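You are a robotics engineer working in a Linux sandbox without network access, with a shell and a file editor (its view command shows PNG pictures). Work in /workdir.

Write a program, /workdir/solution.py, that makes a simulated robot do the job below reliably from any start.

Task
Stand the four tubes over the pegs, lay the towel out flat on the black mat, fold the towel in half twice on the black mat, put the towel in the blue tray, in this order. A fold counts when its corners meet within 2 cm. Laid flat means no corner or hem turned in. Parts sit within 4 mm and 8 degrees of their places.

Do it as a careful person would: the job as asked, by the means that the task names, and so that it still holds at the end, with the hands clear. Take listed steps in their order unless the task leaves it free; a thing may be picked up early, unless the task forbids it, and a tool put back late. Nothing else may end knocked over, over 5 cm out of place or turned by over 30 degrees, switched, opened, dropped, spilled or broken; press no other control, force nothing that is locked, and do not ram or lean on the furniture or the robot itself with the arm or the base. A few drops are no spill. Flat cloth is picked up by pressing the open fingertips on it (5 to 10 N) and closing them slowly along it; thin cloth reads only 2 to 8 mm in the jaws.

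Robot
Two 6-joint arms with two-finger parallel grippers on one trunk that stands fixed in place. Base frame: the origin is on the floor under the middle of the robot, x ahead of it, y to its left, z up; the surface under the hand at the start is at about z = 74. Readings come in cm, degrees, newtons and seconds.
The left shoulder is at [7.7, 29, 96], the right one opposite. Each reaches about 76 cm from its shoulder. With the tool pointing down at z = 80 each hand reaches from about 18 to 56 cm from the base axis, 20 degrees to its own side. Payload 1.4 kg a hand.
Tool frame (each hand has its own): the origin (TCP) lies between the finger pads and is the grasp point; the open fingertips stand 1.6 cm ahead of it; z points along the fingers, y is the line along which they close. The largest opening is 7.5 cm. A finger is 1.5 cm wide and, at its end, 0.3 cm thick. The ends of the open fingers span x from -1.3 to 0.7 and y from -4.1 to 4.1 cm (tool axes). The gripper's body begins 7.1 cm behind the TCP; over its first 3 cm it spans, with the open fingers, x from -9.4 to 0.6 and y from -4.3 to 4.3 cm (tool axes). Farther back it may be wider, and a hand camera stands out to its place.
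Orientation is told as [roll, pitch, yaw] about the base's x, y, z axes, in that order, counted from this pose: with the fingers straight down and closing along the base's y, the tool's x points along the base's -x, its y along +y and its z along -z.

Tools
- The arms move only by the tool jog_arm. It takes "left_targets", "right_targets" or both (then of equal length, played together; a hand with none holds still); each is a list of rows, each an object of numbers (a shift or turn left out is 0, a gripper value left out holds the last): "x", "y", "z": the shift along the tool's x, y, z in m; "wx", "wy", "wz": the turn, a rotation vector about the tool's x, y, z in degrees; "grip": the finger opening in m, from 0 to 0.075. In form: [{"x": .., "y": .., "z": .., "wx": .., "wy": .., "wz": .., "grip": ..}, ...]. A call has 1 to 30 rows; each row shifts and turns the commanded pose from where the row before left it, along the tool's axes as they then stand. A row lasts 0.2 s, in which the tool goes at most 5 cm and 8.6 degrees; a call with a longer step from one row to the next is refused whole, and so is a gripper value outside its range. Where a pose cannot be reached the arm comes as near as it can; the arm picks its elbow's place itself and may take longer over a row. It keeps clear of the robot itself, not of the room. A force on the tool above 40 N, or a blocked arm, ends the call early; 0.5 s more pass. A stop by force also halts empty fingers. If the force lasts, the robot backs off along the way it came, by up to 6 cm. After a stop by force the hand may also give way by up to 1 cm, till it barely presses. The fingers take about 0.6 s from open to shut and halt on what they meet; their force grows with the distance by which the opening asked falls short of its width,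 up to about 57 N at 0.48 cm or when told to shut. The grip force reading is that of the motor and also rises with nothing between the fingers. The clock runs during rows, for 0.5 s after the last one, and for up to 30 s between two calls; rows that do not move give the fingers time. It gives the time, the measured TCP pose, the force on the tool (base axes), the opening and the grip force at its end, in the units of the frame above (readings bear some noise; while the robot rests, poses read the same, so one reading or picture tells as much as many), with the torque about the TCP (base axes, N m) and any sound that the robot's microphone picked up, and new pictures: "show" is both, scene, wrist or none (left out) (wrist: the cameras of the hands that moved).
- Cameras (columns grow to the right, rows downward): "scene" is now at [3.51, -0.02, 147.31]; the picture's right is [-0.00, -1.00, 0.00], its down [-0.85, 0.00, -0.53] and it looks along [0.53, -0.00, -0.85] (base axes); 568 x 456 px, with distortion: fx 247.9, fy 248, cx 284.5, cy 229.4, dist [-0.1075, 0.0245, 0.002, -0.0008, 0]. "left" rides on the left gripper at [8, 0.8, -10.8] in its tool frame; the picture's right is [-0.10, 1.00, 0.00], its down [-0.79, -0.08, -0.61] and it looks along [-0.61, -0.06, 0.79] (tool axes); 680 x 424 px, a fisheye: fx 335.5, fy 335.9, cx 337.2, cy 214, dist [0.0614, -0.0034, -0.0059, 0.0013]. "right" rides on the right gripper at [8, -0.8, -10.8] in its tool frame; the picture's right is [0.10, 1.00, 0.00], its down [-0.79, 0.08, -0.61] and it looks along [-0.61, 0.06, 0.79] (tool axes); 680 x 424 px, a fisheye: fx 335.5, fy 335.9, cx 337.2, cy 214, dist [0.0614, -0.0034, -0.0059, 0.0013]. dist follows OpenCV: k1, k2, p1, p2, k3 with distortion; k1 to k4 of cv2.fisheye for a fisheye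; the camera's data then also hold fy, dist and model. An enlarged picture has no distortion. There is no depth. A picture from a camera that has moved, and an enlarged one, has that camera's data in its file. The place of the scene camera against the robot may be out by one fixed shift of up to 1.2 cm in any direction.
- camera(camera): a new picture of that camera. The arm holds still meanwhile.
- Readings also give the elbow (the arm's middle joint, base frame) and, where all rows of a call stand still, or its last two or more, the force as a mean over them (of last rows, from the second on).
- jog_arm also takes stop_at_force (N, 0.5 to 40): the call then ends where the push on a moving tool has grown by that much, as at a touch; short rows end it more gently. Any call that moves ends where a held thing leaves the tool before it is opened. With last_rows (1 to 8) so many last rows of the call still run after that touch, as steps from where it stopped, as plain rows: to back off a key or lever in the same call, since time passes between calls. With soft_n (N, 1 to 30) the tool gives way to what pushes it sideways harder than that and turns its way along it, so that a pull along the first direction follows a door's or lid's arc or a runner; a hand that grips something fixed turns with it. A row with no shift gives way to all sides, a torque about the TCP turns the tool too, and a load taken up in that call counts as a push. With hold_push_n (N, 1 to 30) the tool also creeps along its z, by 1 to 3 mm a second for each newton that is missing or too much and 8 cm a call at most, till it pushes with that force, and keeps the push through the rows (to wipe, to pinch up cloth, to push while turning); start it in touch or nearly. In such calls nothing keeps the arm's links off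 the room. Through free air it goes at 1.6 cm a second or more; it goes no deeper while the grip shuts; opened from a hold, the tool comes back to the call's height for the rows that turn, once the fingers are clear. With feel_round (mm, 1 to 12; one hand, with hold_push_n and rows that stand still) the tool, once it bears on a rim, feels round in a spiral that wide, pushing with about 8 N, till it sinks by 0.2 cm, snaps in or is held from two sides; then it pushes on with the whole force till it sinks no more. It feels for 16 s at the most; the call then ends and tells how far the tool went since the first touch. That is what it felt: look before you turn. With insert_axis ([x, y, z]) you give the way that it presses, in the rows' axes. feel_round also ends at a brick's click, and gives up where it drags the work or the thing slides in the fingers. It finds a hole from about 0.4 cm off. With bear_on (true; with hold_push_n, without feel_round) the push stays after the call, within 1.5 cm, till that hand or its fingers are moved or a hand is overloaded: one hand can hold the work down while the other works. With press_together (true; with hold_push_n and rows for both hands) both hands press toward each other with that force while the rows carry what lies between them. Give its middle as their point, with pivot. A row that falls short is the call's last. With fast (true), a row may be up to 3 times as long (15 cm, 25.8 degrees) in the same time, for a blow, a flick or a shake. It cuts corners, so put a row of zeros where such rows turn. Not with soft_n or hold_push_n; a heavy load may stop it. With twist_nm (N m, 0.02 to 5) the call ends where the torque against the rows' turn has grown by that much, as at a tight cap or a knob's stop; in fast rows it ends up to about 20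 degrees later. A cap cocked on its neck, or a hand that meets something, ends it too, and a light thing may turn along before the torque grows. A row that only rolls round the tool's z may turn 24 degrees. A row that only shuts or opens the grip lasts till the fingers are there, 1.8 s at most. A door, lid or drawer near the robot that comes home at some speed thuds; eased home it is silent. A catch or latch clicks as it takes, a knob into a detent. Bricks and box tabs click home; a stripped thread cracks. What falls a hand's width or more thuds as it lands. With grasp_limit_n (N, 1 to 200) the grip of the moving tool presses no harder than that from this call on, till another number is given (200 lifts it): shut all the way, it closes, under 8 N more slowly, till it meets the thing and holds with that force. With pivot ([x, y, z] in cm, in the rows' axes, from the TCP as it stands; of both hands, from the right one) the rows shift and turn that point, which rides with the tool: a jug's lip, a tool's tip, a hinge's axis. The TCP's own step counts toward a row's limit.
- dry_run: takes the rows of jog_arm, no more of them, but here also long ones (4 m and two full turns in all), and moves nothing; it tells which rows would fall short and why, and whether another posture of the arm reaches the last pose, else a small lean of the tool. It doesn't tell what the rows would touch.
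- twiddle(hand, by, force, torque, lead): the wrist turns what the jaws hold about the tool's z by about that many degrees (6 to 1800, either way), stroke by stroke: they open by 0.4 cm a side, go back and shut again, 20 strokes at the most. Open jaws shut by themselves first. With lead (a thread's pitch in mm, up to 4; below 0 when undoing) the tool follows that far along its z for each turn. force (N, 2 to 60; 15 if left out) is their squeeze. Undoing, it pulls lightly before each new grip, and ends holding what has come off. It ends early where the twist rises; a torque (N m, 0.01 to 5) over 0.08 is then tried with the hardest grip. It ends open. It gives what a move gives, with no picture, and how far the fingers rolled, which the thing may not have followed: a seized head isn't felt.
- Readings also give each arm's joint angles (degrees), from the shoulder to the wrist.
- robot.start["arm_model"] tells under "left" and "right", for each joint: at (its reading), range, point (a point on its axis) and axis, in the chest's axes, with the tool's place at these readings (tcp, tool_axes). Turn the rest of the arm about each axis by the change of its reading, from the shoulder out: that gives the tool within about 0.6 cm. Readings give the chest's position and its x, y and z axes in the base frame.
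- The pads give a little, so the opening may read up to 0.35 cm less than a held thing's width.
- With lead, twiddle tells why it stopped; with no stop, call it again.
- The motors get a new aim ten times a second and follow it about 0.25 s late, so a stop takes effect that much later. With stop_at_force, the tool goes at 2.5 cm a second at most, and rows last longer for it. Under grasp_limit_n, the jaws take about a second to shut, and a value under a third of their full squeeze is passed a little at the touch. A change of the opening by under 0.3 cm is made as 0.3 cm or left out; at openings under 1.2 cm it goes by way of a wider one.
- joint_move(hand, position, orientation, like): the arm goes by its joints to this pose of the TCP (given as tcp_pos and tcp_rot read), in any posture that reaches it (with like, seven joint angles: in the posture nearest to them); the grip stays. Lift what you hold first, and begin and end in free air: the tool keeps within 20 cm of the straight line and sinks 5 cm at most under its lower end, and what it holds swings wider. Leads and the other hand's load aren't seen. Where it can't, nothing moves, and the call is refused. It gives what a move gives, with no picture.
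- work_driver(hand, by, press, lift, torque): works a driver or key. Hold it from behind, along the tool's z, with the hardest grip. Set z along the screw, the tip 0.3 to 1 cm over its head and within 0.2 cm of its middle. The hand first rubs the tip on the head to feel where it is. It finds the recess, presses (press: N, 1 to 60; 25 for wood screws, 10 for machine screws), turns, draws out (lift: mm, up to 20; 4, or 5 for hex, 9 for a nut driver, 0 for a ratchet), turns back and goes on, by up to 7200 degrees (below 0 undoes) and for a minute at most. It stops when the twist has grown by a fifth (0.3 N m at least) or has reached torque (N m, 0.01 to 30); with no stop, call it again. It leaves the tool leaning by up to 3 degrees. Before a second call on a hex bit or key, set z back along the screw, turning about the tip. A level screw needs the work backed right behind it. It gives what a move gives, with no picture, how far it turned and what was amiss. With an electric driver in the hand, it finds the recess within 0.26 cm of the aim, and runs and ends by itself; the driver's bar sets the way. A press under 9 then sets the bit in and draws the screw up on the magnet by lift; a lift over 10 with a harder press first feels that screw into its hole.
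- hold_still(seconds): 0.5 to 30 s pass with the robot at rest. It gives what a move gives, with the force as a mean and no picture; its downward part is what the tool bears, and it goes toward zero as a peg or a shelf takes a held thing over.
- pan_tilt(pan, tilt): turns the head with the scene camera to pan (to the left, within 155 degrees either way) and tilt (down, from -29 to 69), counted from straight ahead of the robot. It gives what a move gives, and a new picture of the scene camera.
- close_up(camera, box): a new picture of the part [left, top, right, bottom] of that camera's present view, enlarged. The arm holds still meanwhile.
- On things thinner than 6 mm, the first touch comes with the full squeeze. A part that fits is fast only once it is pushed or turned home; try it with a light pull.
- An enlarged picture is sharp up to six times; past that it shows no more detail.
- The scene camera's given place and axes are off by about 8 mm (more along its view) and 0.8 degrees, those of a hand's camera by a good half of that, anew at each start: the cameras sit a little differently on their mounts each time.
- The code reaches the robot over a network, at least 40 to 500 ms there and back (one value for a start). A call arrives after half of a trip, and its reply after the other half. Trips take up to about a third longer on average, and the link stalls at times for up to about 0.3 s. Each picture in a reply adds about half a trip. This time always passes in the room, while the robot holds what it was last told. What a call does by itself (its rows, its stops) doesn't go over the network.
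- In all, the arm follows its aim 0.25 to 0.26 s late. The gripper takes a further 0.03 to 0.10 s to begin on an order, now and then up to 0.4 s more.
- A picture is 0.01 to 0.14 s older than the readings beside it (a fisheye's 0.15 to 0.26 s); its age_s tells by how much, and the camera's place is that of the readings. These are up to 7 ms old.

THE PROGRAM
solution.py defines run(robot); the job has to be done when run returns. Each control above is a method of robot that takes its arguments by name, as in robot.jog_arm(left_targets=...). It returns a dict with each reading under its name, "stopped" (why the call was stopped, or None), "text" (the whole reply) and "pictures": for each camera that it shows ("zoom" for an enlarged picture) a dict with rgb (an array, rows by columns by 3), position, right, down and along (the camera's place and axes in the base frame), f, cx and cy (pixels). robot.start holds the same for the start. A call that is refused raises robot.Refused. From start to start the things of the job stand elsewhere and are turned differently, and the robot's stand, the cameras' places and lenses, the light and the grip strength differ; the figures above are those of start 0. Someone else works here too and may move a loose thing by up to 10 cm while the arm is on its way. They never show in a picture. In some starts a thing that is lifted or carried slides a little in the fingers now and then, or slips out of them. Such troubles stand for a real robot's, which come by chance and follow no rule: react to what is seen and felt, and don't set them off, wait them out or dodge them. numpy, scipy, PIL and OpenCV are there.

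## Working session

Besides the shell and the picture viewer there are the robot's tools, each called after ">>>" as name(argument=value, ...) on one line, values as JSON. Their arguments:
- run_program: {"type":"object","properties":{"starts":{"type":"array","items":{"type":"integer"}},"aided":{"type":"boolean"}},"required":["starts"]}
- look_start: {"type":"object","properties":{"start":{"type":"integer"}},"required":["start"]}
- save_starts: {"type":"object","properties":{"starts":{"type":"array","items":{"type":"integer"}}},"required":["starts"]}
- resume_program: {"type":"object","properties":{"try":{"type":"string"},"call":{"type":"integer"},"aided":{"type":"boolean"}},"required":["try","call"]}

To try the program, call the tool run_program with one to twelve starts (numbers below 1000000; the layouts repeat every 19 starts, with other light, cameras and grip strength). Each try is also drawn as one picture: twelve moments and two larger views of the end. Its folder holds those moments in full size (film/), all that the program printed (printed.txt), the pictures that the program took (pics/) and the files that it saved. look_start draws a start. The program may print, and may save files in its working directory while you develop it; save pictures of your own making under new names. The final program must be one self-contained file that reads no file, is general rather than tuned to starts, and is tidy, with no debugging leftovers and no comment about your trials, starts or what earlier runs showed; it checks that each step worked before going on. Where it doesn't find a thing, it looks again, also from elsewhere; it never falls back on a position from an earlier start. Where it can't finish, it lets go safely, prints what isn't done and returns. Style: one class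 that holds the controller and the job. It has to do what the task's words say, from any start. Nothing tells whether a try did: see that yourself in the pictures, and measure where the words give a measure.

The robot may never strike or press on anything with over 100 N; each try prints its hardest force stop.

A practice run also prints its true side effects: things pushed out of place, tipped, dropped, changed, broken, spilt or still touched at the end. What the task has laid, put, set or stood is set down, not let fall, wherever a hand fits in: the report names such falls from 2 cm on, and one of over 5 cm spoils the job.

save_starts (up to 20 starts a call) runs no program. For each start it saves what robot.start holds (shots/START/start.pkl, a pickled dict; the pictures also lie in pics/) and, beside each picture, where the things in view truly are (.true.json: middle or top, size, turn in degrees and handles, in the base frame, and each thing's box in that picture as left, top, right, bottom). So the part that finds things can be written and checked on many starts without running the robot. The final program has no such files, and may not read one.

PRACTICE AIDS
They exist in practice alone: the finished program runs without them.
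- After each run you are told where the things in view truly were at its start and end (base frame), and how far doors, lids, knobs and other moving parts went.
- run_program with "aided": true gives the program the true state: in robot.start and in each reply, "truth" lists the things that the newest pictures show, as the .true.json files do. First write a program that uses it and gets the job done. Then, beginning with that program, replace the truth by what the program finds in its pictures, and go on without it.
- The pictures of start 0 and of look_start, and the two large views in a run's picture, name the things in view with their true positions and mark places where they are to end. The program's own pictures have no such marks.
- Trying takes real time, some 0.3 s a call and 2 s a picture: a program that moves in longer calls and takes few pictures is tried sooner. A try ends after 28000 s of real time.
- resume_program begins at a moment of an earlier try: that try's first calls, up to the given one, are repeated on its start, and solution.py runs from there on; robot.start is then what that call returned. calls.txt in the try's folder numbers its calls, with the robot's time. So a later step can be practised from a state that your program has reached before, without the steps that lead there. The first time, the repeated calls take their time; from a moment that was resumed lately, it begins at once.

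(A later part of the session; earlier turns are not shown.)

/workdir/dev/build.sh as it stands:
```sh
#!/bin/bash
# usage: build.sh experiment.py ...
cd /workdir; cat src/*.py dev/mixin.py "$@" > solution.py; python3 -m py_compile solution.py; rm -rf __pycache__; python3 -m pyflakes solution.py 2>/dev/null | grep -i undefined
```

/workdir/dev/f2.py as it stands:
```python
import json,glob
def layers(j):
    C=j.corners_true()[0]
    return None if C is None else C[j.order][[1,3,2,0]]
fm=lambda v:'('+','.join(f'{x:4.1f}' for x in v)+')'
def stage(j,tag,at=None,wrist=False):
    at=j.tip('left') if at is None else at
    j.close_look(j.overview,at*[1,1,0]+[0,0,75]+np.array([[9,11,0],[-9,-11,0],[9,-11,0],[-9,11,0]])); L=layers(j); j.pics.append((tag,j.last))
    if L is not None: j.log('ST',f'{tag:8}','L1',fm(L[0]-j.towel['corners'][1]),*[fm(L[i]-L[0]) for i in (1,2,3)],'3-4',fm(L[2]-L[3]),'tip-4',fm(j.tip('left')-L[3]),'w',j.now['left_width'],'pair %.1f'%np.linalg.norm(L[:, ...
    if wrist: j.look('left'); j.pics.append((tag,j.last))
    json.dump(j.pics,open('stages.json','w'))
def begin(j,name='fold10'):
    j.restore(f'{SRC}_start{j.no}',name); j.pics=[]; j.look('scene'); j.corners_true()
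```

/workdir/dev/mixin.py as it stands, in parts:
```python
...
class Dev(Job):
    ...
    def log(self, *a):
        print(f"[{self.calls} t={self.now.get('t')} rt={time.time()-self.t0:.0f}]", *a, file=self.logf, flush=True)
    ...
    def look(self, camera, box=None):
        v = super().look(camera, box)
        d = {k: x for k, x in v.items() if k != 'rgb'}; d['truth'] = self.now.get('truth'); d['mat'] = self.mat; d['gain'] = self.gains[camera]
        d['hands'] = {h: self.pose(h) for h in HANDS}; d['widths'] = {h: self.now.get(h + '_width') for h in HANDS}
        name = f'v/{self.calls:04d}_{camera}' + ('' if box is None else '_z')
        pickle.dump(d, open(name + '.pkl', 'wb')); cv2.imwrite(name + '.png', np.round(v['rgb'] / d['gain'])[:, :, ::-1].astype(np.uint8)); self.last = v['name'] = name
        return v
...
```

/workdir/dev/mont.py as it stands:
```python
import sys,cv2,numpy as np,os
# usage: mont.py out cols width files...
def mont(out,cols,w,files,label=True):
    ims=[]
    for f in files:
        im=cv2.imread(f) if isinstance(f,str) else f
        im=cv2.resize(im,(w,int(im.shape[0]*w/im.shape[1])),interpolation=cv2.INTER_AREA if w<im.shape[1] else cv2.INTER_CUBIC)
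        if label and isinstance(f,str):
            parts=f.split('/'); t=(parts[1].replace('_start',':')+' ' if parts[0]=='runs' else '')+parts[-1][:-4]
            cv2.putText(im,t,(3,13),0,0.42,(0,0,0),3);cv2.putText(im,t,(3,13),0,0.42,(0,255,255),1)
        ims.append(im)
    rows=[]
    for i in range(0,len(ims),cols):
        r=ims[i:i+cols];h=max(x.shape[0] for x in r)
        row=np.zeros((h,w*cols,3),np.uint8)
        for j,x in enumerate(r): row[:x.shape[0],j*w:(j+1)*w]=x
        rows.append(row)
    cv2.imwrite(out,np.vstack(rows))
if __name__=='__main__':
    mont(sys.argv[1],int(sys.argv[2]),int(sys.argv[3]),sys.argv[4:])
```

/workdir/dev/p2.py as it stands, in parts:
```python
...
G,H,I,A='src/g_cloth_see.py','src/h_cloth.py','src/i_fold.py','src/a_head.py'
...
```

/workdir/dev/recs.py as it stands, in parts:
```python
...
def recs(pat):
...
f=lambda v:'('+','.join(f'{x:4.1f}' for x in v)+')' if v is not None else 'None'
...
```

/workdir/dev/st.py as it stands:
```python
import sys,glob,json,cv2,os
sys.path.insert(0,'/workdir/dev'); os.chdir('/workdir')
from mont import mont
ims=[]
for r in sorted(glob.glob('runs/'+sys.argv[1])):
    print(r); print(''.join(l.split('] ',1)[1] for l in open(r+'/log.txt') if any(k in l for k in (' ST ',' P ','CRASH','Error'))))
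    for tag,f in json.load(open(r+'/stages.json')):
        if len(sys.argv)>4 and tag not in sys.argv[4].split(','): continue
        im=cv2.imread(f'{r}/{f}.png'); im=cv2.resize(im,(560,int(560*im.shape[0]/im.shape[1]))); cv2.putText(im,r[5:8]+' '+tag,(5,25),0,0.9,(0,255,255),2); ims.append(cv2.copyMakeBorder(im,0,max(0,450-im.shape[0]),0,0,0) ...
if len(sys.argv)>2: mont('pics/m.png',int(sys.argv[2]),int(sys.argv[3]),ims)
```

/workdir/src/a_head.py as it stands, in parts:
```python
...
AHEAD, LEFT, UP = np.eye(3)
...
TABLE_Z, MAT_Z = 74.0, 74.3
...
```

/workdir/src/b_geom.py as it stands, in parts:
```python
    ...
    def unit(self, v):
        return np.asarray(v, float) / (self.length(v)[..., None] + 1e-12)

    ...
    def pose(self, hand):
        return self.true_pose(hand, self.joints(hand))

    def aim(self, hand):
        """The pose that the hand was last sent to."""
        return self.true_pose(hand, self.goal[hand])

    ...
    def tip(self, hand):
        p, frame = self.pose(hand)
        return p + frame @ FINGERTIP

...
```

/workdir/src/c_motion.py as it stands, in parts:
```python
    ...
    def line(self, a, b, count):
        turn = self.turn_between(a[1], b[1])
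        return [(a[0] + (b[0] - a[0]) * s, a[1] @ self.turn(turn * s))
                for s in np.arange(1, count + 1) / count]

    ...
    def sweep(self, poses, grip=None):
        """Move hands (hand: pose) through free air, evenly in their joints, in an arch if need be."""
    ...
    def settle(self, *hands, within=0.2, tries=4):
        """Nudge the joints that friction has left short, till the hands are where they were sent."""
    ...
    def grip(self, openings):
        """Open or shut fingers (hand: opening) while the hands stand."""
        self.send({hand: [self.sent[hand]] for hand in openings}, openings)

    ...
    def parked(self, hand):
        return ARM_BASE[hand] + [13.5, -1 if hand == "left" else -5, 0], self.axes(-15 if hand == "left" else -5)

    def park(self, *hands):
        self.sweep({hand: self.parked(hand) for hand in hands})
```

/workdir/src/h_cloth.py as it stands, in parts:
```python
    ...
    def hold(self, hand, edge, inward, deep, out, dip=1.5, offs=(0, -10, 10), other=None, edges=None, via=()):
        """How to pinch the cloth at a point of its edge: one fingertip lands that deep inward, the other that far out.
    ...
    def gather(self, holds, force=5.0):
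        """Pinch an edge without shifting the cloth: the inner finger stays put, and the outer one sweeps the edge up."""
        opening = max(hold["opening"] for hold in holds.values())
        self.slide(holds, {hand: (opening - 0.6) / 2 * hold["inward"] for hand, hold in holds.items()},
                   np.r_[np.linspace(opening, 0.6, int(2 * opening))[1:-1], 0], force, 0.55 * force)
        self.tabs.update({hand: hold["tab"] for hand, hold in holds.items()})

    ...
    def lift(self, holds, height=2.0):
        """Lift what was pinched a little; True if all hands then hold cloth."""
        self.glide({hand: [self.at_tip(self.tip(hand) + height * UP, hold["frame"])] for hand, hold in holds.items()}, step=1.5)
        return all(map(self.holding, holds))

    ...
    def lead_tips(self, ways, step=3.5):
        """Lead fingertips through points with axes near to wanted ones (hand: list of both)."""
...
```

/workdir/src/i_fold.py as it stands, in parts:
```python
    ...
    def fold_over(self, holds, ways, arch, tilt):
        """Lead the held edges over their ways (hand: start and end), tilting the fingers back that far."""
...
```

View /workdir/pics/m.png

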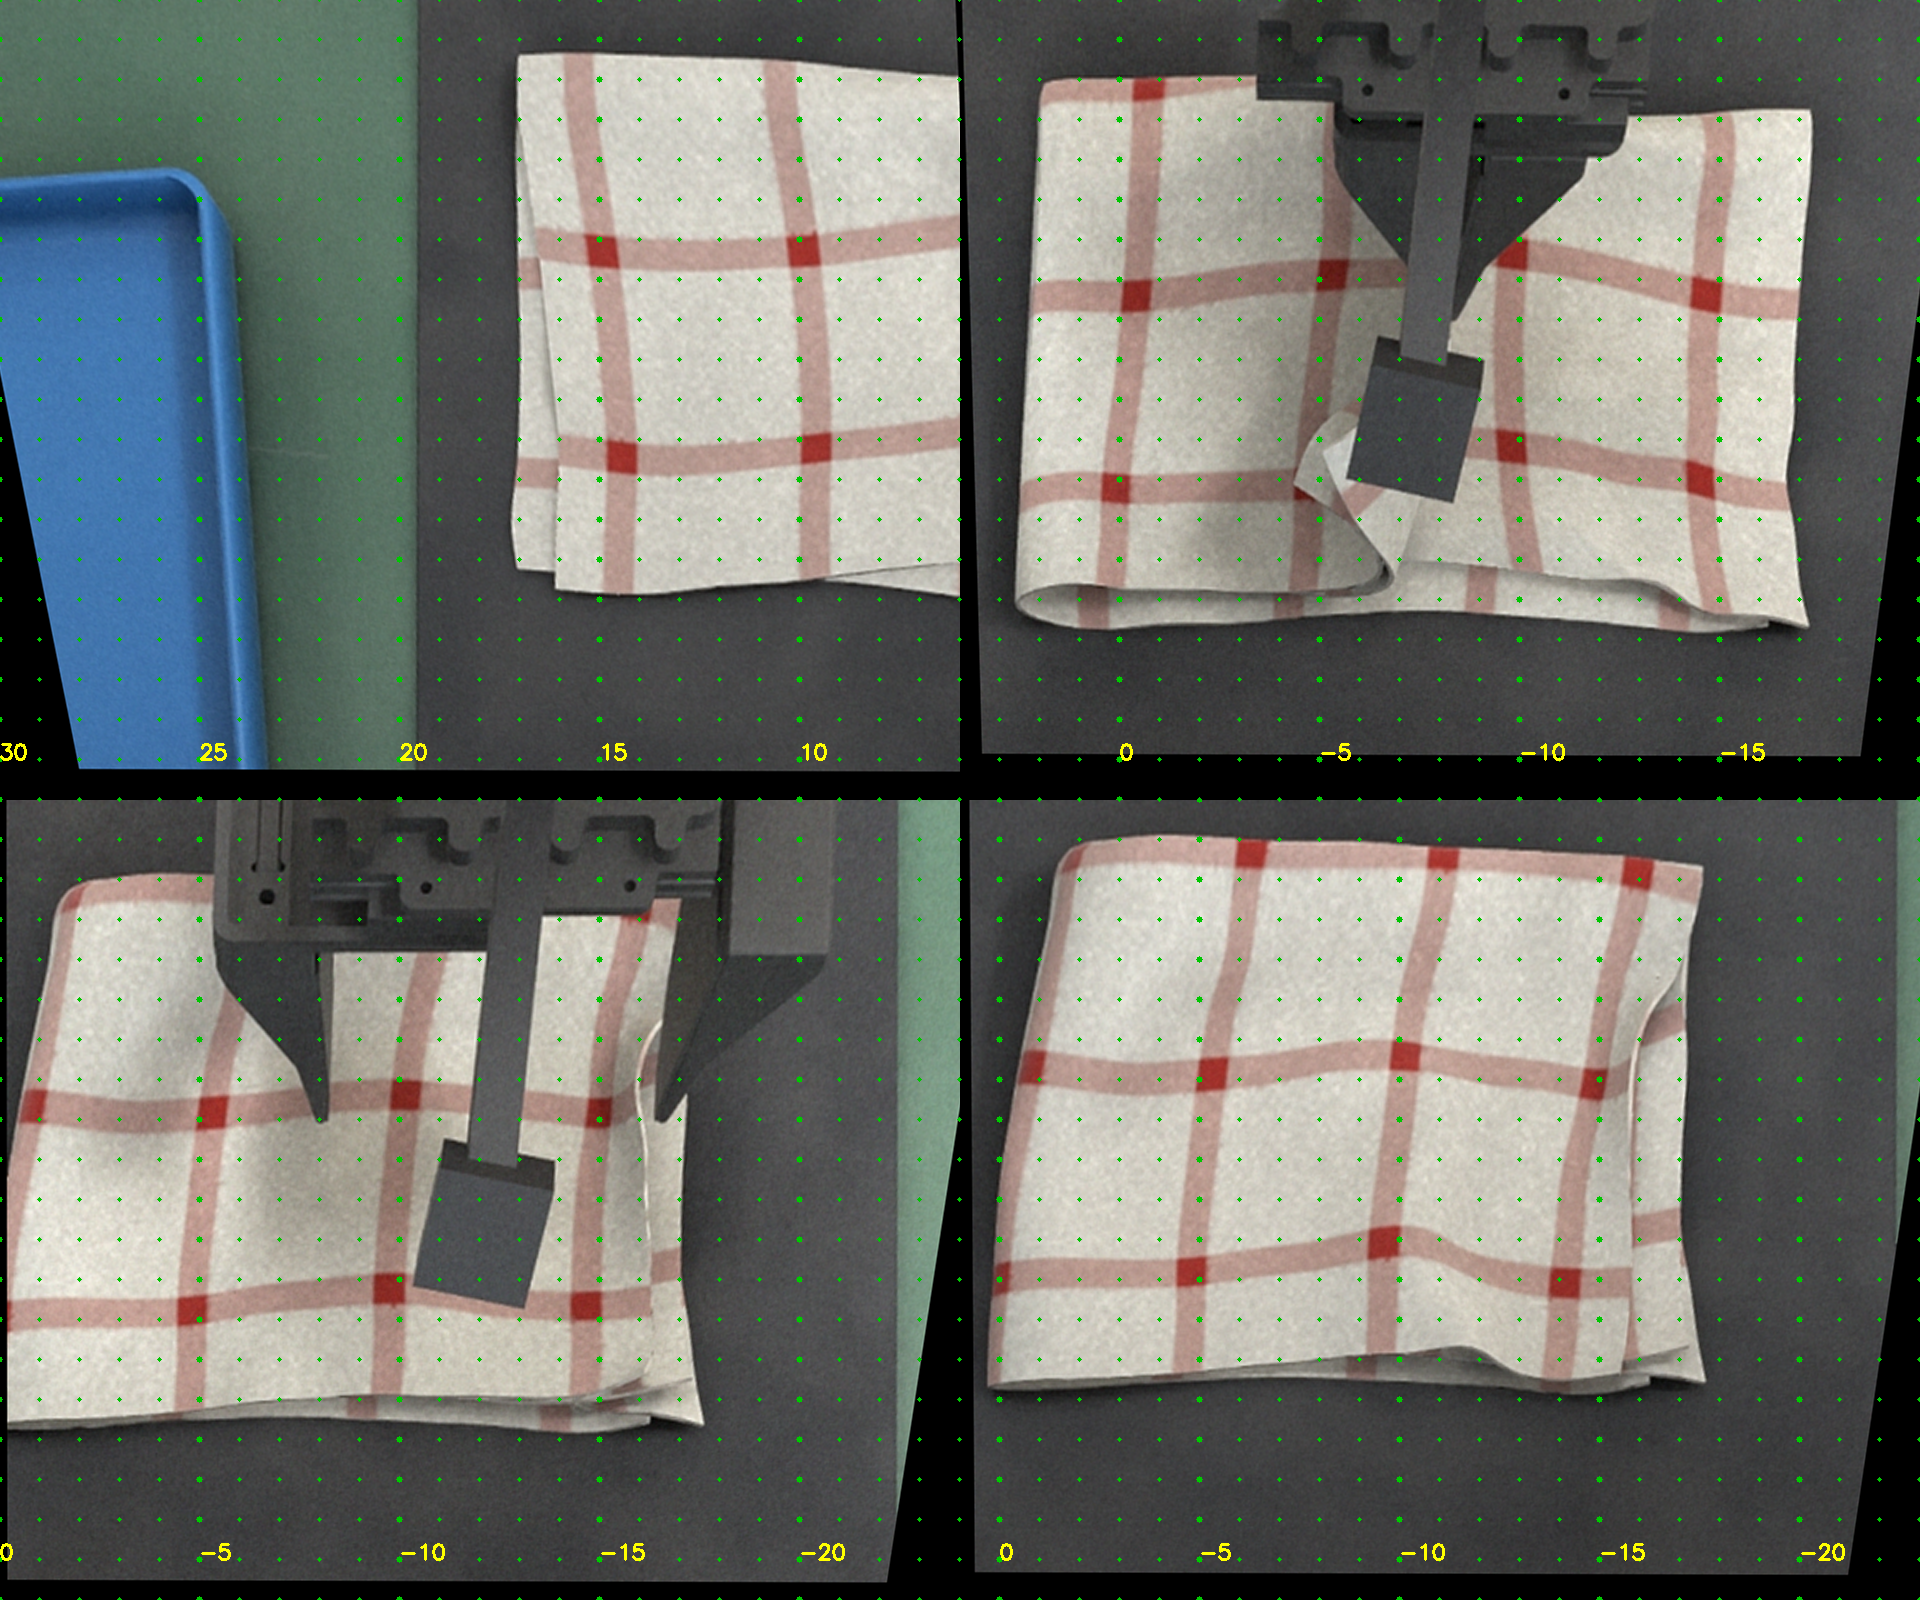

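```bash
cd /workdir && cat > dev/t62.py <<'E'
import sys; sys.path.insert(0,'/workdir/dev')
from recs import *
rows=[]
for pat in sys.argv[1:]:
  for n,d in recs(pat):
    if 'fold2' not in d or 'fold1' not in d: continue
    k=[t for t in d if t.startswith('fold1')][-1]; A=d[k]['L']; B=d['fold2']['L']; P=d['flat']['P']
    if A is None or B is None: continue
    eL,eR=A[2]-A[3],A[1]-A[0]
    F=d['flat']['F']; 
    print(f"{pat[:3]} {n:6}",'eL',f(eL),'eR',f(eR),'| 2-1',f(B[1]-B[0]),'3-4',f(B[2]-B[3]),'4-1',f(B[3]-B[0]),f"S {(B[1]+B[2]-B[0]-B[3])[1]:.1f}",{k:P.get(k) for k in ('a','extra','tilt2','deep2')})
    rows.append([eL[1],eR[1],(B[2]-B[3])[1],(B[1]+B[2]-B[0]-B[3])[1],eL[0],(B[2]-B[3])[0],int(pat[:3])])
R=np.array(rows); R=R[np.abs(R[:,5])<3]
import cv2
im=np.full((800,800,3),255,np.uint8)
for g in range(-6,4): cv2.line(im,(0,int(400-(g+1.5)*90)),(800,int(400-(g+1.5)*90)),(200,200,200) if g else (0,0,0)); cv2.line(im,(int(400+(g+.5)*150),0),(int(400+(g+.5)*150),800),(200,200,200) if g else (0,0,0))
for r in R: cv2.circle(im,(int(400+(r[0]+.5)*150),int(400-(r[2]+1.5)*90)),6,{132:(0,0,255),130:(255,0,0)}.get(int(r[6]),(0,160,0)),-1)
cv2.imwrite('/workdir/pics/m.png',im)
E
ls runs | sed 's/_start.*//' | sort | uniq -c | tail -22 | tr '\n' ' '; python3 dev/t62.py '130_*' '132_*'
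```

```text
      1 112       1 113       1 114       1 115       1 116       1 117       1 118       1 119       1 120       1 121       1 122       1 123       1 124       1 125       1 126       1 127       1 128       1 129      12 130       1 131      12 132       1 133 130 120.0  eL (-0.2,-0.4, 0.6) eR (-1.1, 0.2,-0.3) | 2-1 (-1.1, 0.1,-0.2) 3-4 (-0.1,-1.2,-0.6) 4-1 (-0.3, 1.1, 0.6) S -1.1 {'a': 6.4, 'extra': 3.2, 'tilt2': 10, 'deep2': None}
130 121.0  eL ( 0.4,-0.6, 0.4) eR ( 0.1,-0.5, 1.3) | 2-1 (-0.2,-0.5, 1.2) 3-4 (-0.9,-1.9,-0.9) 4-1 ( 2.4, 0.7, 0.9) S -2.4 {'a': 6.4, 'extra': 3.2, 'tilt2': 0, 'deep2': None}
130 122.0  eL (21.1,-11.2, 2.4) eR (-1.6,-0.4, 0.1) | 2-1 (-1.5,-0.2, 0.2) 3-4 (11.2,17.1, 2.0) 4-1 (-0.3, 1.3, 0.5) S 16.8 {'a': 5.2, 'extra': 3.2, 'tilt2': 20, 'deep2': None}
130 122.1  eL ( 1.2,-0.7, 0.5) eR (-0.1,-0.6, 0.3) | 2-1 (-0.4,-0.3, 0.3) 3-4 ( 1.4,-1.0,-0.5) 4-1 ( 0.4,-0.1, 0.6) S -1.3 {'a': 5.2, 'extra': 3.2, 'tilt2': 0, 'deep2': None}
130 122.2  eL ( 0.6, 1.4, 0.4) eR (-1.8, 1.4, 0.8) | 2-1 (-2.2, 2.3, 0.6) 3-4 ( 1.4,-3.8,-0.6) 4-1 (-2.0, 3.3, 0.8) S -1.5 {'a': 6.4, 'extra': 3.2, 'tilt2': 10, 'deep2': None}
130 124.0  eL (-1.4,-0.4, 0.8) eR (-4.5, 0.4, 0.6) | 2-1 (-4.5, 0.3, 0.5) 3-4 (-0.9,-1.2,-0.6) 4-1 (-0.8, 0.4, 1.0) S -0.9 {'a': 6.4, 'extra': 3.2, 'tilt2': 0, 'deep2': None}
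130 124.1  eL ( 0.6,-0.2, 1.0) eR (-0.1,-0.6, 1.3) | 2-1 (-0.3,-0.6, 1.0) 3-4 ( 1.6,-1.6,-0.8) 4-1 ( 0.0, 0.0, 1.5) S -2.2 {'a': 6.4, 'extra': 3.2, 'tilt2': 10, 'deep2': None}
130 124.2  eL (-0.6, 0.0, 0.9) eR (-3.4, 0.4, 0.0) | 2-1 (-3.5, 0.7, 0.0) 3-4 ( 0.4,-2.1,-1.0) 4-1 (-1.4, 1.8, 0.6) S -1.4 {'a': 5.2, 'extra': 3.2, 'tilt2': 20, 'deep2': None}
130 125.0  eL (-0.9,-0.7,-0.1) eR (-0.5,-0.7, 0.4) | 2-1 (-0.6,-1.0, 0.2) 3-4 (-0.2,-0.8, 0.2) 4-1 ( 1.4,-0.7, 1.1) S -1.8 {'a': 6.4, 'extra': 3.2, 'tilt2': 20, 'deep2': None}
130 125.1  eL (-0.7, 0.1, 0.5) eR (-1.4,-0.3, 0.2) | 2-1 (-1.7, 0.2, 0.0) 3-4 ( 0.5,-1.9,-0.5) 4-1 (-1.2, 0.5, 0.9) S -1.7 {'a': 5.2, 'extra': 3.2, 'tilt2': 0, 'deep2': None}
130 126.0  eL (-0.8, 0.6, 0.7) eR ( 1.0,-0.1, 1.3) | 2-1 ( 0.4, 0.7, 0.9) 3-4 ( 0.4,-2.7,-0.9) 4-1 ( 0.9, 0.2, 1.0) S -2.0 {'a': 5.2, 'extra': 3.2, 'tilt2': 10, 'deep2': None}
130 128.0  eL (-1.3,-0.2, 0.2) eR (-2.1, 0.0, 0.8) | 2-1 (-2.1,-0.1, 0.7) 3-4 (-0.1,-1.9,-0.1) 4-1 (-0.1, 2.0, 0.8) S -2.0 {'a': 6.4, 'extra': 3.2, 'tilt2': 20, 'deep2': None}
130 128.2  eL (-5.9,-0.7,-0.6) eR ( 5.4, 1.5, 0.4) | 2-1 ( 5.2, 1.0, 0.5) 3-4 (-1.4,-2.1,-2.2) 4-1 ( 1.3, 1.6, 2.5) S -1.0 {'a': 5.2, 'extra': 3.2, 'tilt2': 10, 'deep2': None}
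130 129.0  eL ( 1.2, 0.6,-0.4) eR (-1.0, 0.1, 1.2) | 2-1 (-2.3, 1.1, 0.6) 3-4 ( 1.9,-1.7, 0.2) 4-1 ( 0.3, 0.0, 0.0) S -0.6 {'a': 6.4, 'extra': 3.2, 'tilt2': 10, 'deep2': None}
130 129.1  eL (-1.5, 0.7, 1.9) eR (-0.6, 0.6, 0.7) | 2-1 (-0.8, 0.9, 0.5) 3-4 (-1.1,-2.5,-1.6) 4-1 (-0.4, 3.7, 1.4) S -1.6 {'a': 5.2, 'extra': 3.2, 'tilt2': 20, 'deep2': None}
130 130.0  eL ( 0.2,-0.3, 1.2) eR (-1.1,-0.6, 0.9) | 2-1 (-1.4,-0.6, 0.2) 3-4 ( 1.1,-1.7,-0.6) 4-1 (-0.2, 0.7, 0.9) S -2.3 {'a': 5.2, 'extra': 3.2, 'tilt2': 0, 'deep2': None}
130 130.1  eL ( 0.7, 1.3, 0.4) eR (-0.5, 1.3, 0.5) | 2-1 (-1.0, 1.8, 0.4) 3-4 ( 2.1,-4.2,-0.5) 4-1 (-0.6, 2.7, 1.6) S -2.4 {'a': 5.2, 'extra': 3.2, 'tilt2': 10, 'deep2': None}
130 131.6  eL ( 0.8,-0.7, 0.4) eR ( 0.4,-0.5, 0.9) | 2-1 ( 0.1,-0.3, 0.6) 3-4 (-1.4,-1.0,-1.2) 4-1 ( 3.1,-0.1, 0.7) S -1.3 {'a': 6.4, 'extra': 3.2, 'tilt2': 20, 'deep2': None}
132 132.0  eL (-0.3,-1.4, 0.7) eR ( 0.4,-1.2, 0.5) | 2-1 ( 0.0,-1.0, 0.0) 3-4 ( 0.6,-1.9,-0.6) 4-1 (-0.6, 0.4, 1.2) S -2.9 {'a': 6.4, 'extra': 3.2, 'tilt2': 7, 'deep2': None}
132 132.1  eL (-1.1,-2.0, 0.6) eR (-0.5,-1.7,-0.3) | 2-1 (-0.4,-1.5,-0.1) 3-4 (-0.2,-0.4,-0.4) 4-1 ( 0.3,-0.7, 1.0) S -1.9 {'a': 6.4, 'extra': 3.2, 'tilt2': 0, 'deep2': None}
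132 133.0  eL (-0.5,-1.3, 0.8) eR ( 0.1,-1.3, 0.2) | 2-1 (-0.3,-0.9, 0.2) 3-4 ( 0.2,-0.7,-0.5) 4-1 (-0.1, 0.3, 0.8) S -1.6 {'a': 6.4, 'extra': 3.2, 'tilt2': 7, 'deep2': None}
132 134.0  eL (-1.0,-1.2,-0.4) eR (-0.8,-1.7, 0.9) | 2-1 (-0.8,-2.4, 0.3) 3-4 ( 0.1,-1.1,-0.1) 4-1 (-0.8,-1.6, 1.4) S -3.5 {'a': 5.2, 'extra': 3.2, 'tilt2': 7, 'deep2': None}
132 135.0  eL (-0.5,-1.0, 1.0) eR ( 0.7,-1.7, 0.3) | 2-1 ( 0.3,-1.4,-0.1) 3-4 (-1.0,-1.4,-0.2) 4-1 ( 0.9, 1.0, 0.5) S -2.8 {'a': 5.2, 'extra': 3.2, 'tilt2': 7, 'deep2': None}
132 136.0  eL (-0.6,-0.8,-0.2) eR ( 0.2,-0.3, 0.1) | 2-1 ( 0.2,-0.4, 0.0) 3-4 ( 3.9, 4.3,-0.8) 4-1 ( 1.7,-0.3, 0.9) S 3.9 {'a': 6.4, 'extra': 3.2, 'tilt2': 0, 'deep2': None}
132 136.1  eL (-0.3,-1.3,-0.2) eR ( 0.7,-1.0, 0.1) | 2-1 ( 0.6,-0.9, 0.1) 3-4 ( 0.8, 0.3, 0.3) 4-1 ( 1.0,-0.8, 0.2) S -0.6 {'a': 6.4, 'extra': 3.2, 'tilt2': 7, 'deep2': None}
132 138.0  eL ( 0.3,-1.1, 0.1) eR ( 0.8,-1.3,-0.5) | 2-1 ( 1.1,-1.2, 0.1) 3-4 (-1.7,-1.0,-0.4) 4-1 ( 1.8, 0.9, 0.6) S -2.2 {'a': 5.2, 'extra': 3.2, 'tilt2': 0, 'deep2': None}
132 139.0  eL (-1.2,-1.5, 0.4) eR ( 0.6,-1.6, 0.3) | 2-1 ( 0.0,-1.4, 0.6) 3-4 ( 0.1,-1.1, 0.5) 4-1 (-1.0, 0.8, 0.4) S -2.5 {'a': 5.2, 'extra': 3.2, 'tilt2': 0, 'deep2': None}
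132 140.0  eL (-0.6,-1.0, 1.0) eR ( 0.1,-0.9,-0.2) | 2-1 ( 0.2,-1.0,-0.2) 3-4 ( 2.6,-0.4,-0.8) 4-1 (-1.2, 1.1, 0.8) S -1.4 {'a': 6.4, 'extra': 3.2, 'tilt2': 7, 'deep2': None}
132 140.1  eL (-1.0,-1.3, 1.1) eR ( 0.3,-1.7, 0.1) | 2-1 ( 0.1,-1.6,-0.2) 3-4 (-1.7,-2.1,-1.2) 4-1 ( 1.3, 1.8, 1.4) S -3.7 {'a': 6.4, 'extra': 3.2, 'tilt2': 0, 'deep2': None}
132 141.0  eL (-0.6,-1.5, 0.2) eR ( 0.2,-1.5,-0.6) | 2-1 ( 0.2,-1.9,-0.4) 3-4 (-0.7,-1.3, 0.0) 4-1 ( 0.7, 1.9, 0.8) S -3.2 {'a': 6.4, 'extra': 3.2, 'tilt2': 7, 'deep2': None}
132 141.1  eL (-0.8,-1.2, 0.1) eR ( 0.9,-1.0,-0.3) | 2-1 ( 0.2,-1.1,-0.2) 3-4 (-0.3,-0.3, 0.1) 4-1 (-0.9, 1.5, 1.3) S -1.4 {'a': 5.2, 'extra': 3.2, 'tilt2': 0, 'deep2': None}
132 142.0  eL (-1.0,-1.2, 0.3) eR (-0.5,-2.0,-0.2) | 2-1 (-0.5,-1.8, 0.0) 3-4 ( 0.7,-1.7, 0.0) 4-1 (-0.4, 0.5, 1.0) S -3.5 {'a': 5.2, 'extra': 3.2, 'tilt2': 7, 'deep2': None}
132 143.0  eL ( 0.2,-1.9, 1.7) eR (-0.1,-0.8,-0.3) | 2-1 (-0.3,-1.2,-0.1) 3-4 ( 1.5,-2.8,-1.3) 4-1 (-1.4, 1.4, 1.3) S -4.0 {'a': 5.2, 'extra': 3.2, 'tilt2': 7, 'deep2': None}
132 143.1  eL (-0.1,-1.1, 1.1) eR ( 0.2,-0.9,-0.1) | 2-1 ( 0.4,-1.3,-0.2) 3-4 (-0.1,-0.4,-0.7) 4-1 (-0.5, 0.9, 0.4) S -1.7 {'a': 6.4, 'extra': 3.2, 'tilt2': 7, 'deep2': None}
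```

```bash
cd /workdir && sed -n 140,174p src/b_geom.py && python3 - <<'E'
import re
s=open('dev/f2.py').read()
s=s.replace("j.tip('left')","j.tip(HAND2)").replace("j.now['left_width']","j.now[HAND2+'_width']").replace("j.look('left')","j.look(HAND2)")
open('dev/f2.py','w').write("HAND2='left'\n"+s)
E
cat > dev/e47.py <<'E'
SRC=132; HAND2='right'
def main(j):
    begin(j); self=j; h=HAND2; left,right=j.towel['corners'][:2]; P=dict(a=6.4,deep=3.5,extra=2.9,tilt2=55,way=((0.07, 0.08, 0.15), (0.17, 0.14, 0.6), (0.33, 0.17, 1), (0.8, 0.13, 1), (0.95, 0.07, 1), (1, 0.05, 1))); j.log('P',P)
    j.obstacles=[]
    along = self.unit(right - left)
    holds = {h: self.hold(h, left + P["a"] * np.cross(UP, along), along, P['deep'], 0.8, 3, offs=[0])}; j.log('P',holds[h]['room'],holds[h]['frame'].round(2).tolist())
    self.gather(holds); stage(j,'gather')
    start = np.r_[self.tip(h)[:2], MAT_Z]
    self.lift(holds, 0.8)
    end = right + (start - left) - ((start - left) @ along + P["extra"]) * along - 0.15 * AHEAD
    for k in range(3):
        self.fold_over(holds, {h: (start, end)}, P['way'][2*k:2*k+2], P["tilt2"]); stage(j,f'peel{k}',wrist=k==2); j.log('P z',j.pose(h)[1][:,2])
    self.settle(h); self.grip({h:1.5}); stage(j,'open')
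    p,F=self.aim(h); t=self.tip(h)
    self.lead_tips({h:[(t+4.5*along+0.3*UP,F),(t+7*along+4*UP,F)]},step=1.5); stage(j,'release',right+[5,6,0],wrist=True)
    self.park(h); stage(j,'end',right+[5,6,0])
E
dev/build.sh dev/f2.py dev/e47.py
```

```text
        return (between - sizes[:, None] - other_sizes).min((-2, -1))

    def room(self, hand, pose, other=None):
        """How far, in cm, the arm at poses stays from its limits, the robot, the wall and what is on the table.

        other is the pose of the other hand, where that one matters.
        """
        q = self.joints_for(hand, pose)
        balls, skin = self.balls(hand, q), self.carried(pose, HAND_SKIN)
        plate = np.hypot(np.maximum(balls[..., :4, 0] - PLATE_EDGE[0], 0), balls[..., :4, 2] - PLATE_EDGE[1])
        rooms = [np.minimum(q - JOINT_LOW, JOINT_HIGH - q).min(-1) / 3,
                 (plate - PLATE_EDGE[2] - BALL_SIZES[:4]).min(-1),
                 self.gap(balls[..., :4, :], balls[..., 8:, :], BALL_SIZES[:4], BALL_SIZES[8:]),
                 (self.wall - balls[..., 1] - BALL_SIZES).min(-1),
                 skin[..., 2].min(-1) - TABLE_Z]
        skin = np.concatenate([skin, self.carried(pose, FINGER_SKIN)], -2)
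        for x, y, radius, top in self.obstacles:
            apart = np.maximum(self.length(skin[..., :2] - [x, y]) - radius, skin[..., 2] - top).min(-1)
            rooms.append(np.where(self.length(pose[0][..., :2] - [x, y]) < 1.5, np.inf, apart))  # between the fingers
        if other is not None:
            rooms.append(self.gap(balls, self.balls(OTHER[hand], self.joints_for(OTHER[hand], other))))
        return np.min(rooms, axis=0)

    def best(self, hand, tips, frames, cost, other=None):
        """The number of the cheapest of the axes with room at all its fingertip points, and that room."""
        room = np.min([self.room(hand, self.at_tip(tip, frames), other) for tip in tips], axis=0)
        number = np.argmin(cost + 40 * np.maximum(ROOM - room, 0))
        return number, room[number]

    def easy(self, hand, tip, frame, before, other=None):
        """The fingertips at a point, with axes that have room and are near to the given ones and to those before."""
        frames = frame @ self.nudges
        cost = self.angle_between(frame, frames) + 0.5 * self.angle_between(before, frames)
        return self.at_tip(tip, frames[self.best(hand, [tip], frames, cost, other)[0]])
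```

>>> resume_program(try="132_start141", call=242, aided=true)

```text
start 141: the program ran to its end; ended at 449 s after 5 calls; force stops 0; side effects: none; picture: runs/134_start141/film.png
truly, at the start (base frame, cm): peg drainer middle [56.8, -33.1, 76.5], turned -3.0 degrees; rinsed tube middle [21.6, -37.2, 77.3], turned 68.0 degrees; rinsed tube middle [35.2, -32.7, 77.3], turned -135.0 degrees; rinsed tube middle [22.6, -29.1, 77.3], turned -106.0 degrees; rinsed tube middle [28.1, -28.7, 77.3], turned -147.0 degrees; towel middle [57.5, 33.2, 75.9], its own corners [[52.4, 38.0, 77.2], [53.5, 23.8, 74.5], [66.7, 25.6, 74.5], [63.7, 42.4, 74.8]], 30% lying open; black mat top [38.0, -1.5, 74.3], turned -90.0 degrees; tray top [28.6, 34.4, 74.4], turned -86.0 degrees; blue tray middle [28.6, 34.4, 75.1], turned -86.0 degrees
truly, at the end (base frame, cm): peg drainer middle [56.8, -33.1, 76.5], turned -3.0 degrees; rinsed tube middle [21.6, -37.2, 77.3], turned 68.0 degrees; rinsed tube middle [35.2, -32.7, 77.3], turned -135.0 degrees; rinsed tube middle [22.6, -29.1, 77.3], turned -106.0 degrees; rinsed tube middle [28.1, -28.7, 77.3], turned -147.0 degrees; towel middle [34.5, -0.2, 74.6], its own corners [[27.7, -17.4, 74.6], [28.5, 15.9, 74.6], [29.1, 16.9, 74.4], [27.7, -16.1, 75.0]], 51% lying open; black mat top [38.0, -1.5, 74.3], turned -90.0 degrees; tray top [28.6, 34.4, 74.4], turned -86.0 degrees; blue tray middle [28.6, 34.4, 75.1], turned -86.0 degrees; low tub middle [58.0, 33.1, 76.0], turned -81.0 degrees
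CRASH Blocked('a pose was out of reach')
```

```bash
cd /workdir && python3 dev/st.py '134_*' 3 640
```

```text
runs/134_start141
P {'a': 6.4, 'deep': 3.5, 'extra': 2.9, 'tilt2': 55, 'way': ((0.07, 0.08, 0.15), (0.17, 0.14, 0.6), (0.33, 0.17, 1), (0.8, 0.13, 1), (0.95, 0.07, 1), (1, 0.05, 1))}
P 1.7782808631140672 [[0.98, -0.04, 0.17], [-0.03, -1.0, -0.06], [0.17, 0.05, -0.98]]
CRASH Traceback (most recent call last):
Traceback (most recent call last):
  File "/workdir/dev/st.py", line 7, in <module>
    for tag,f in json.load(open(r+'/stages.json')):
                           ~~~~^^^^^^^^^^^^^^^^^^
FileNotFoundError: [Errno 2] No such file or directory: 'runs/134_start141/stages.json'
```

View /workdir/pics/m.png

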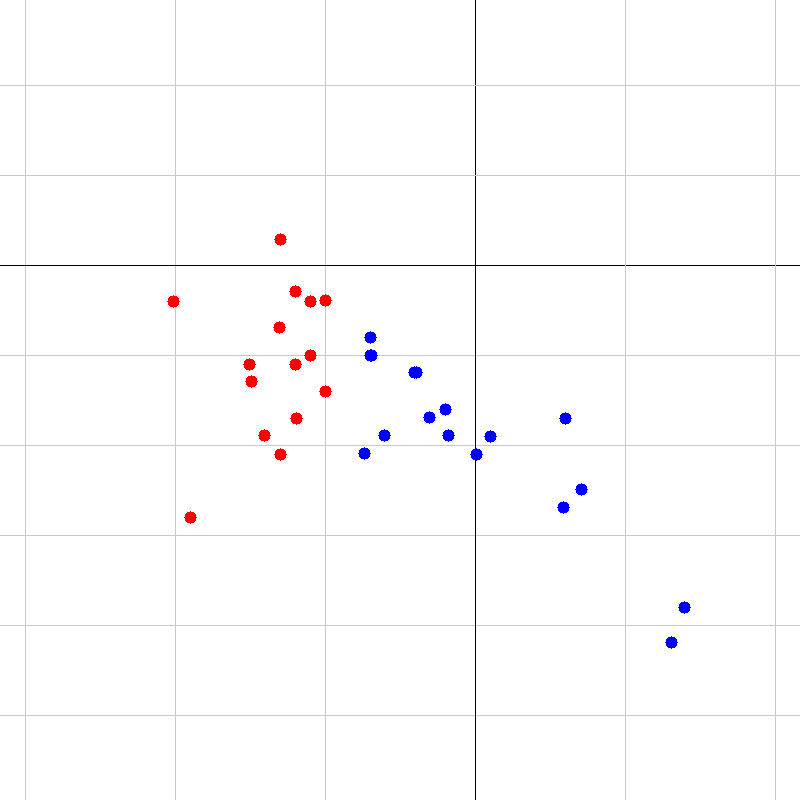

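```bash
cd /workdir && cat runs/134_start141/log.txt | cut -c1-400; cat runs/134_start141/calls.txt | tail -8 | cut -c1-700
```

```text
[243 t=441.1 rt=1] P {'a': 6.4, 'deep': 3.5, 'extra': 2.9, 'tilt2': 55, 'way': ((0.07, 0.08, 0.15), (0.17, 0.14, 0.6), (0.33, 0.17, 1), (0.8, 0.13, 1), (0.95, 0.07, 1), (1, 0.05, 1))}
[243 t=441.1 rt=1] P 1.7782808631140672 [[0.98, -0.04, 0.17], [-0.03, -1.0, -0.06], [0.17, 0.05, -0.98]]
[244 t=447.4 rt=4] ODD jog_arm {'right hand out of reach, approached as far as the arm can': 'row 25 (row 25: the arm would meet the other arm; short by 0.6 cm and 1.0 degrees)'}
[245 t=448.6 rt=5] ODD jog_arm {'right hand out of reach, approached as far as the arm can': 'row 1 (row 1: the arm would meet the other arm; short by 1.0 cm and 2.0 degrees)'}
[245 t=448.6 rt=5] CRASH Traceback (most recent call last):
  File "solution.py", line 1674, in run
    try: main(j)
         ~~~~^^^
  File "solution.py", line 1697, in main
    self.gather(holds); stage(j,'gather')
    ~~~~~~~~~~~^^^^^^^
  File "solution.py", line 1193, in gather
    self.slide(holds, {hand: (opening - 0.6) / 2 * hold["inward"] for hand, hold in holds.items()},
    ~~~~~~~~~~^^^^^^^^^^^^^^^^^^^^^^^^^^^^^^^^^^^^^^^^^^^^^^^^^^^^^^^^^^^^^^^^^^^^^^^^^^^^^^^^^^^^^
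               np.r_[np.linspace(opening, 0.6, int(2 * opening))[1:-1], 0], force, 0.55 * force)
               ^^^^^^^^^^^^^^^^^^^^^^^^^^^^^^^^^^^^^^^^^^^^^^^^^^^^^^^^^^^^^^^^^^^^^^^^^^^^^^^^^
  File "solution.py", line 1174, in slide
    self.press(holds, force)
    ~~~~~~~~~~^^^^^^^^^^^^^^
  File "solution.py", line 1153, in press
    self.sweep(above(6), grip=max(hold["opening"] for hold in holds.values()))
    ~~~~~~~~~~^^^^^^^^^^^^^^^^^^^^^^^^^^^^^^^^^^^^^^^^^^^^^^^^^^^^^^^^^^^^^^^^
  File "solution.py", line 383, in sweep
    self.follow(paths, None if grip is None else dict.fromkeys(paths, grip))
    ~~~~~~~~~~~^^^^^^^^^^^^^^^^^^^^^^^^^^^^^^^^^^^^^^^^^^^^^^^^^^^^^^^^^^^^^
  File "solution.py", line 348, in follow
    self.send(aims, grips, fast)
    ~~~~~~~~~^^^^^^^^^^^^^^^^^^^
  File "solution.py", line 325, in send
    self.send({hand: [q[hand] for q in rest] for hand in aims}, again=False)
    ~~~~~~~~~^^^^^^^^^^^^^^^^^^^^^^^^^^^^^^^^^^^^^^^^^^^^^^^^^^^^^^^^^^^^^^^
  File "solution.py", line 323, in send
    raise Blocked(reply["stopped"] or "a pose was out of reach")
<run_path>.Blocked: a pose was out of reach

238 438.4 s jog_arm
239 439.6 s jog_arm
240 441.4 s jog_arm
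241 445.2 s jog_arm
242 441.1 s close_up
243 441.5 s camera
244 447.4 s jog_arm
245 448.6 s jog_arm
```

```bash
cd /workdir && python3 - <<'E'
s=open('dev/e47.py').read()
s=s.replace("    along = self.unit(right - left)\n","    along = self.unit(right - left); away=(self.parked('left')[0]+[0,4,10],self.parked('left')[1]); self.sweep({'left':away})\n").replace("offs=[0])}","offs=[0], other=away)}")
open('dev/e47.py','w').write(s)
E
dev/build.sh dev/f2.py dev/e47.py
```

```text
(no output)
```

>>> resume_program(try="132_start141", call=242, aided=true)

```text
start 141: the program ran to its end; ended at 493 s after 36 calls; force stops 0; side effects: none; picture: runs/135_start141/film.png
truly, at the start (base frame, cm): peg drainer middle [56.8, -33.1, 76.5], turned -3.0 degrees; rinsed tube middle [21.6, -37.2, 77.3], turned 68.0 degrees; rinsed tube middle [35.2, -32.7, 77.3], turned -135.0 degrees; rinsed tube middle [22.6, -29.1, 77.3], turned -106.0 degrees; rinsed tube middle [28.1, -28.7, 77.3], turned -147.0 degrees; towel middle [57.5, 33.2, 75.9], its own corners [[52.4, 38.0, 77.2], [53.5, 23.8, 74.5], [66.7, 25.6, 74.5], [63.7, 42.4, 74.8]], 30% lying open; black mat top [38.0, -1.5, 74.3], turned -90.0 degrees; tray top [28.6, 34.4, 74.4], turned -86.0 degrees; blue tray middle [28.6, 34.4, 75.1], turned -86.0 degrees
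truly, at the end (base frame, cm): peg drainer middle [56.8, -33.1, 76.5], turned -3.0 degrees; rinsed tube middle [21.6, -37.2, 77.3], turned 68.0 degrees; rinsed tube middle [35.2, -32.7, 77.3], turned -135.0 degrees; rinsed tube middle [22.6, -29.1, 77.3], turned -106.0 degrees; rinsed tube middle [28.1, -28.7, 77.3], turned -147.0 degrees; towel middle [33.7, -9.0, 75.0], its own corners [[27.7, -17.6, 74.5], [26.2, -15.5, 75.7], [27.1, -14.7, 76.9], [27.7, -16.2, 74.9]], 27% lying open; black mat top [38.0, -1.5, 74.3], turned -90.0 degrees; tray top [28.6, 34.4, 74.4], turned -86.0 degrees; blue tray middle [28.6, 34.4, 75.1], turned -86.0 degrees
```

```bash
cd /workdir && python3 dev/st.py '135_*' 3 640; grep ODD runs/135_*/log.txt
```

```text
runs/135_start141
P {'a': 6.4, 'deep': 3.5, 'extra': 2.9, 'tilt2': 55, 'way': ((0.07, 0.08, 0.15), (0.17, 0.14, 0.6), (0.33, 0.17, 1), (0.8, 0.13, 1), (0.95, 0.07, 1), (1, 0.05, 1))}
P 1.7782808631140672 [[0.98, -0.04, 0.17], [-0.03, -1.0, -0.06], [0.17, 0.05, -0.98]]
ST gather   L1 ( 0.2, 0.4, 0.7) (-0.0,-1.1,-0.3) ( 1.3,31.6, 1.5) ( 2.1,32.0, 0.1) 3-4 (-0.8,-0.4, 1.4) tip-4 ( 5.6,-2.1, 0.1) w 0.32 pair 33.2
ST peel0    L1 ( 0.2, 0.4, 0.6) (-0.0,-1.1,-0.2) ( 0.9,26.4, 5.4) ( 1.9,27.8, 3.9) 3-4 (-1.0,-1.4, 1.5) tip-4 ( 5.5,-2.6,-1.0) w 0.32 pair 29.2
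P z [ 0.16  0.3  -0.94]
ST peel1    L1 ( 0.2, 0.3, 0.6) (-0.1,-1.1,-0.2) (-0.6, 8.1, 5.9) ( 0.5,10.1, 5.3) 3-4 (-1.1,-2.0, 0.6) tip-4 ( 5.7,-2.3,-2.5) w 0.32 pair 12.5
P z [ 0.21  0.77 -0.61]
ST peel2    L1 ( 0.2, 0.3, 0.7) (-0.0,-1.4,-0.5) (-0.4, 3.1, 4.6) ( 1.1, 5.2, 3.8) 3-4 (-1.5,-2.1, 0.8) tip-4 ( 4.8,-3.0,-3.3) w 0.32 pair 8.0
P z [ 0.2   0.77 -0.61]
ST open     L1 ( 0.2, 0.3, 0.7) (-0.0,-1.4,-0.5) (-0.2, 2.9, 4.4) ( 1.0, 4.6, 3.9) 3-4 (-1.2,-1.7, 0.5) tip-4 ( 5.1,-2.3,-3.3) w 1.51 pair 7.5
ST release  L1 ( 0.2, 0.3, 0.6) (-0.0,-1.4,-0.4) (-1.5, 0.7, 0.8) (-0.6, 1.5, 2.0) 3-4 (-0.9,-0.8,-1.2) tip-4 ( 6.3,-6.1, 2.8) w 1.51 pair 3.8
ST end      L1 ( 0.2, 0.3, 0.6) (-0.0,-1.4,-0.4) (-1.5, 0.7, 0.8) (-0.6, 1.5, 2.0) 3-4 (-0.9,-0.8,-1.2) tip-4 (-9.5,-20.3,17.9) w 1.51 pair 3.8
```

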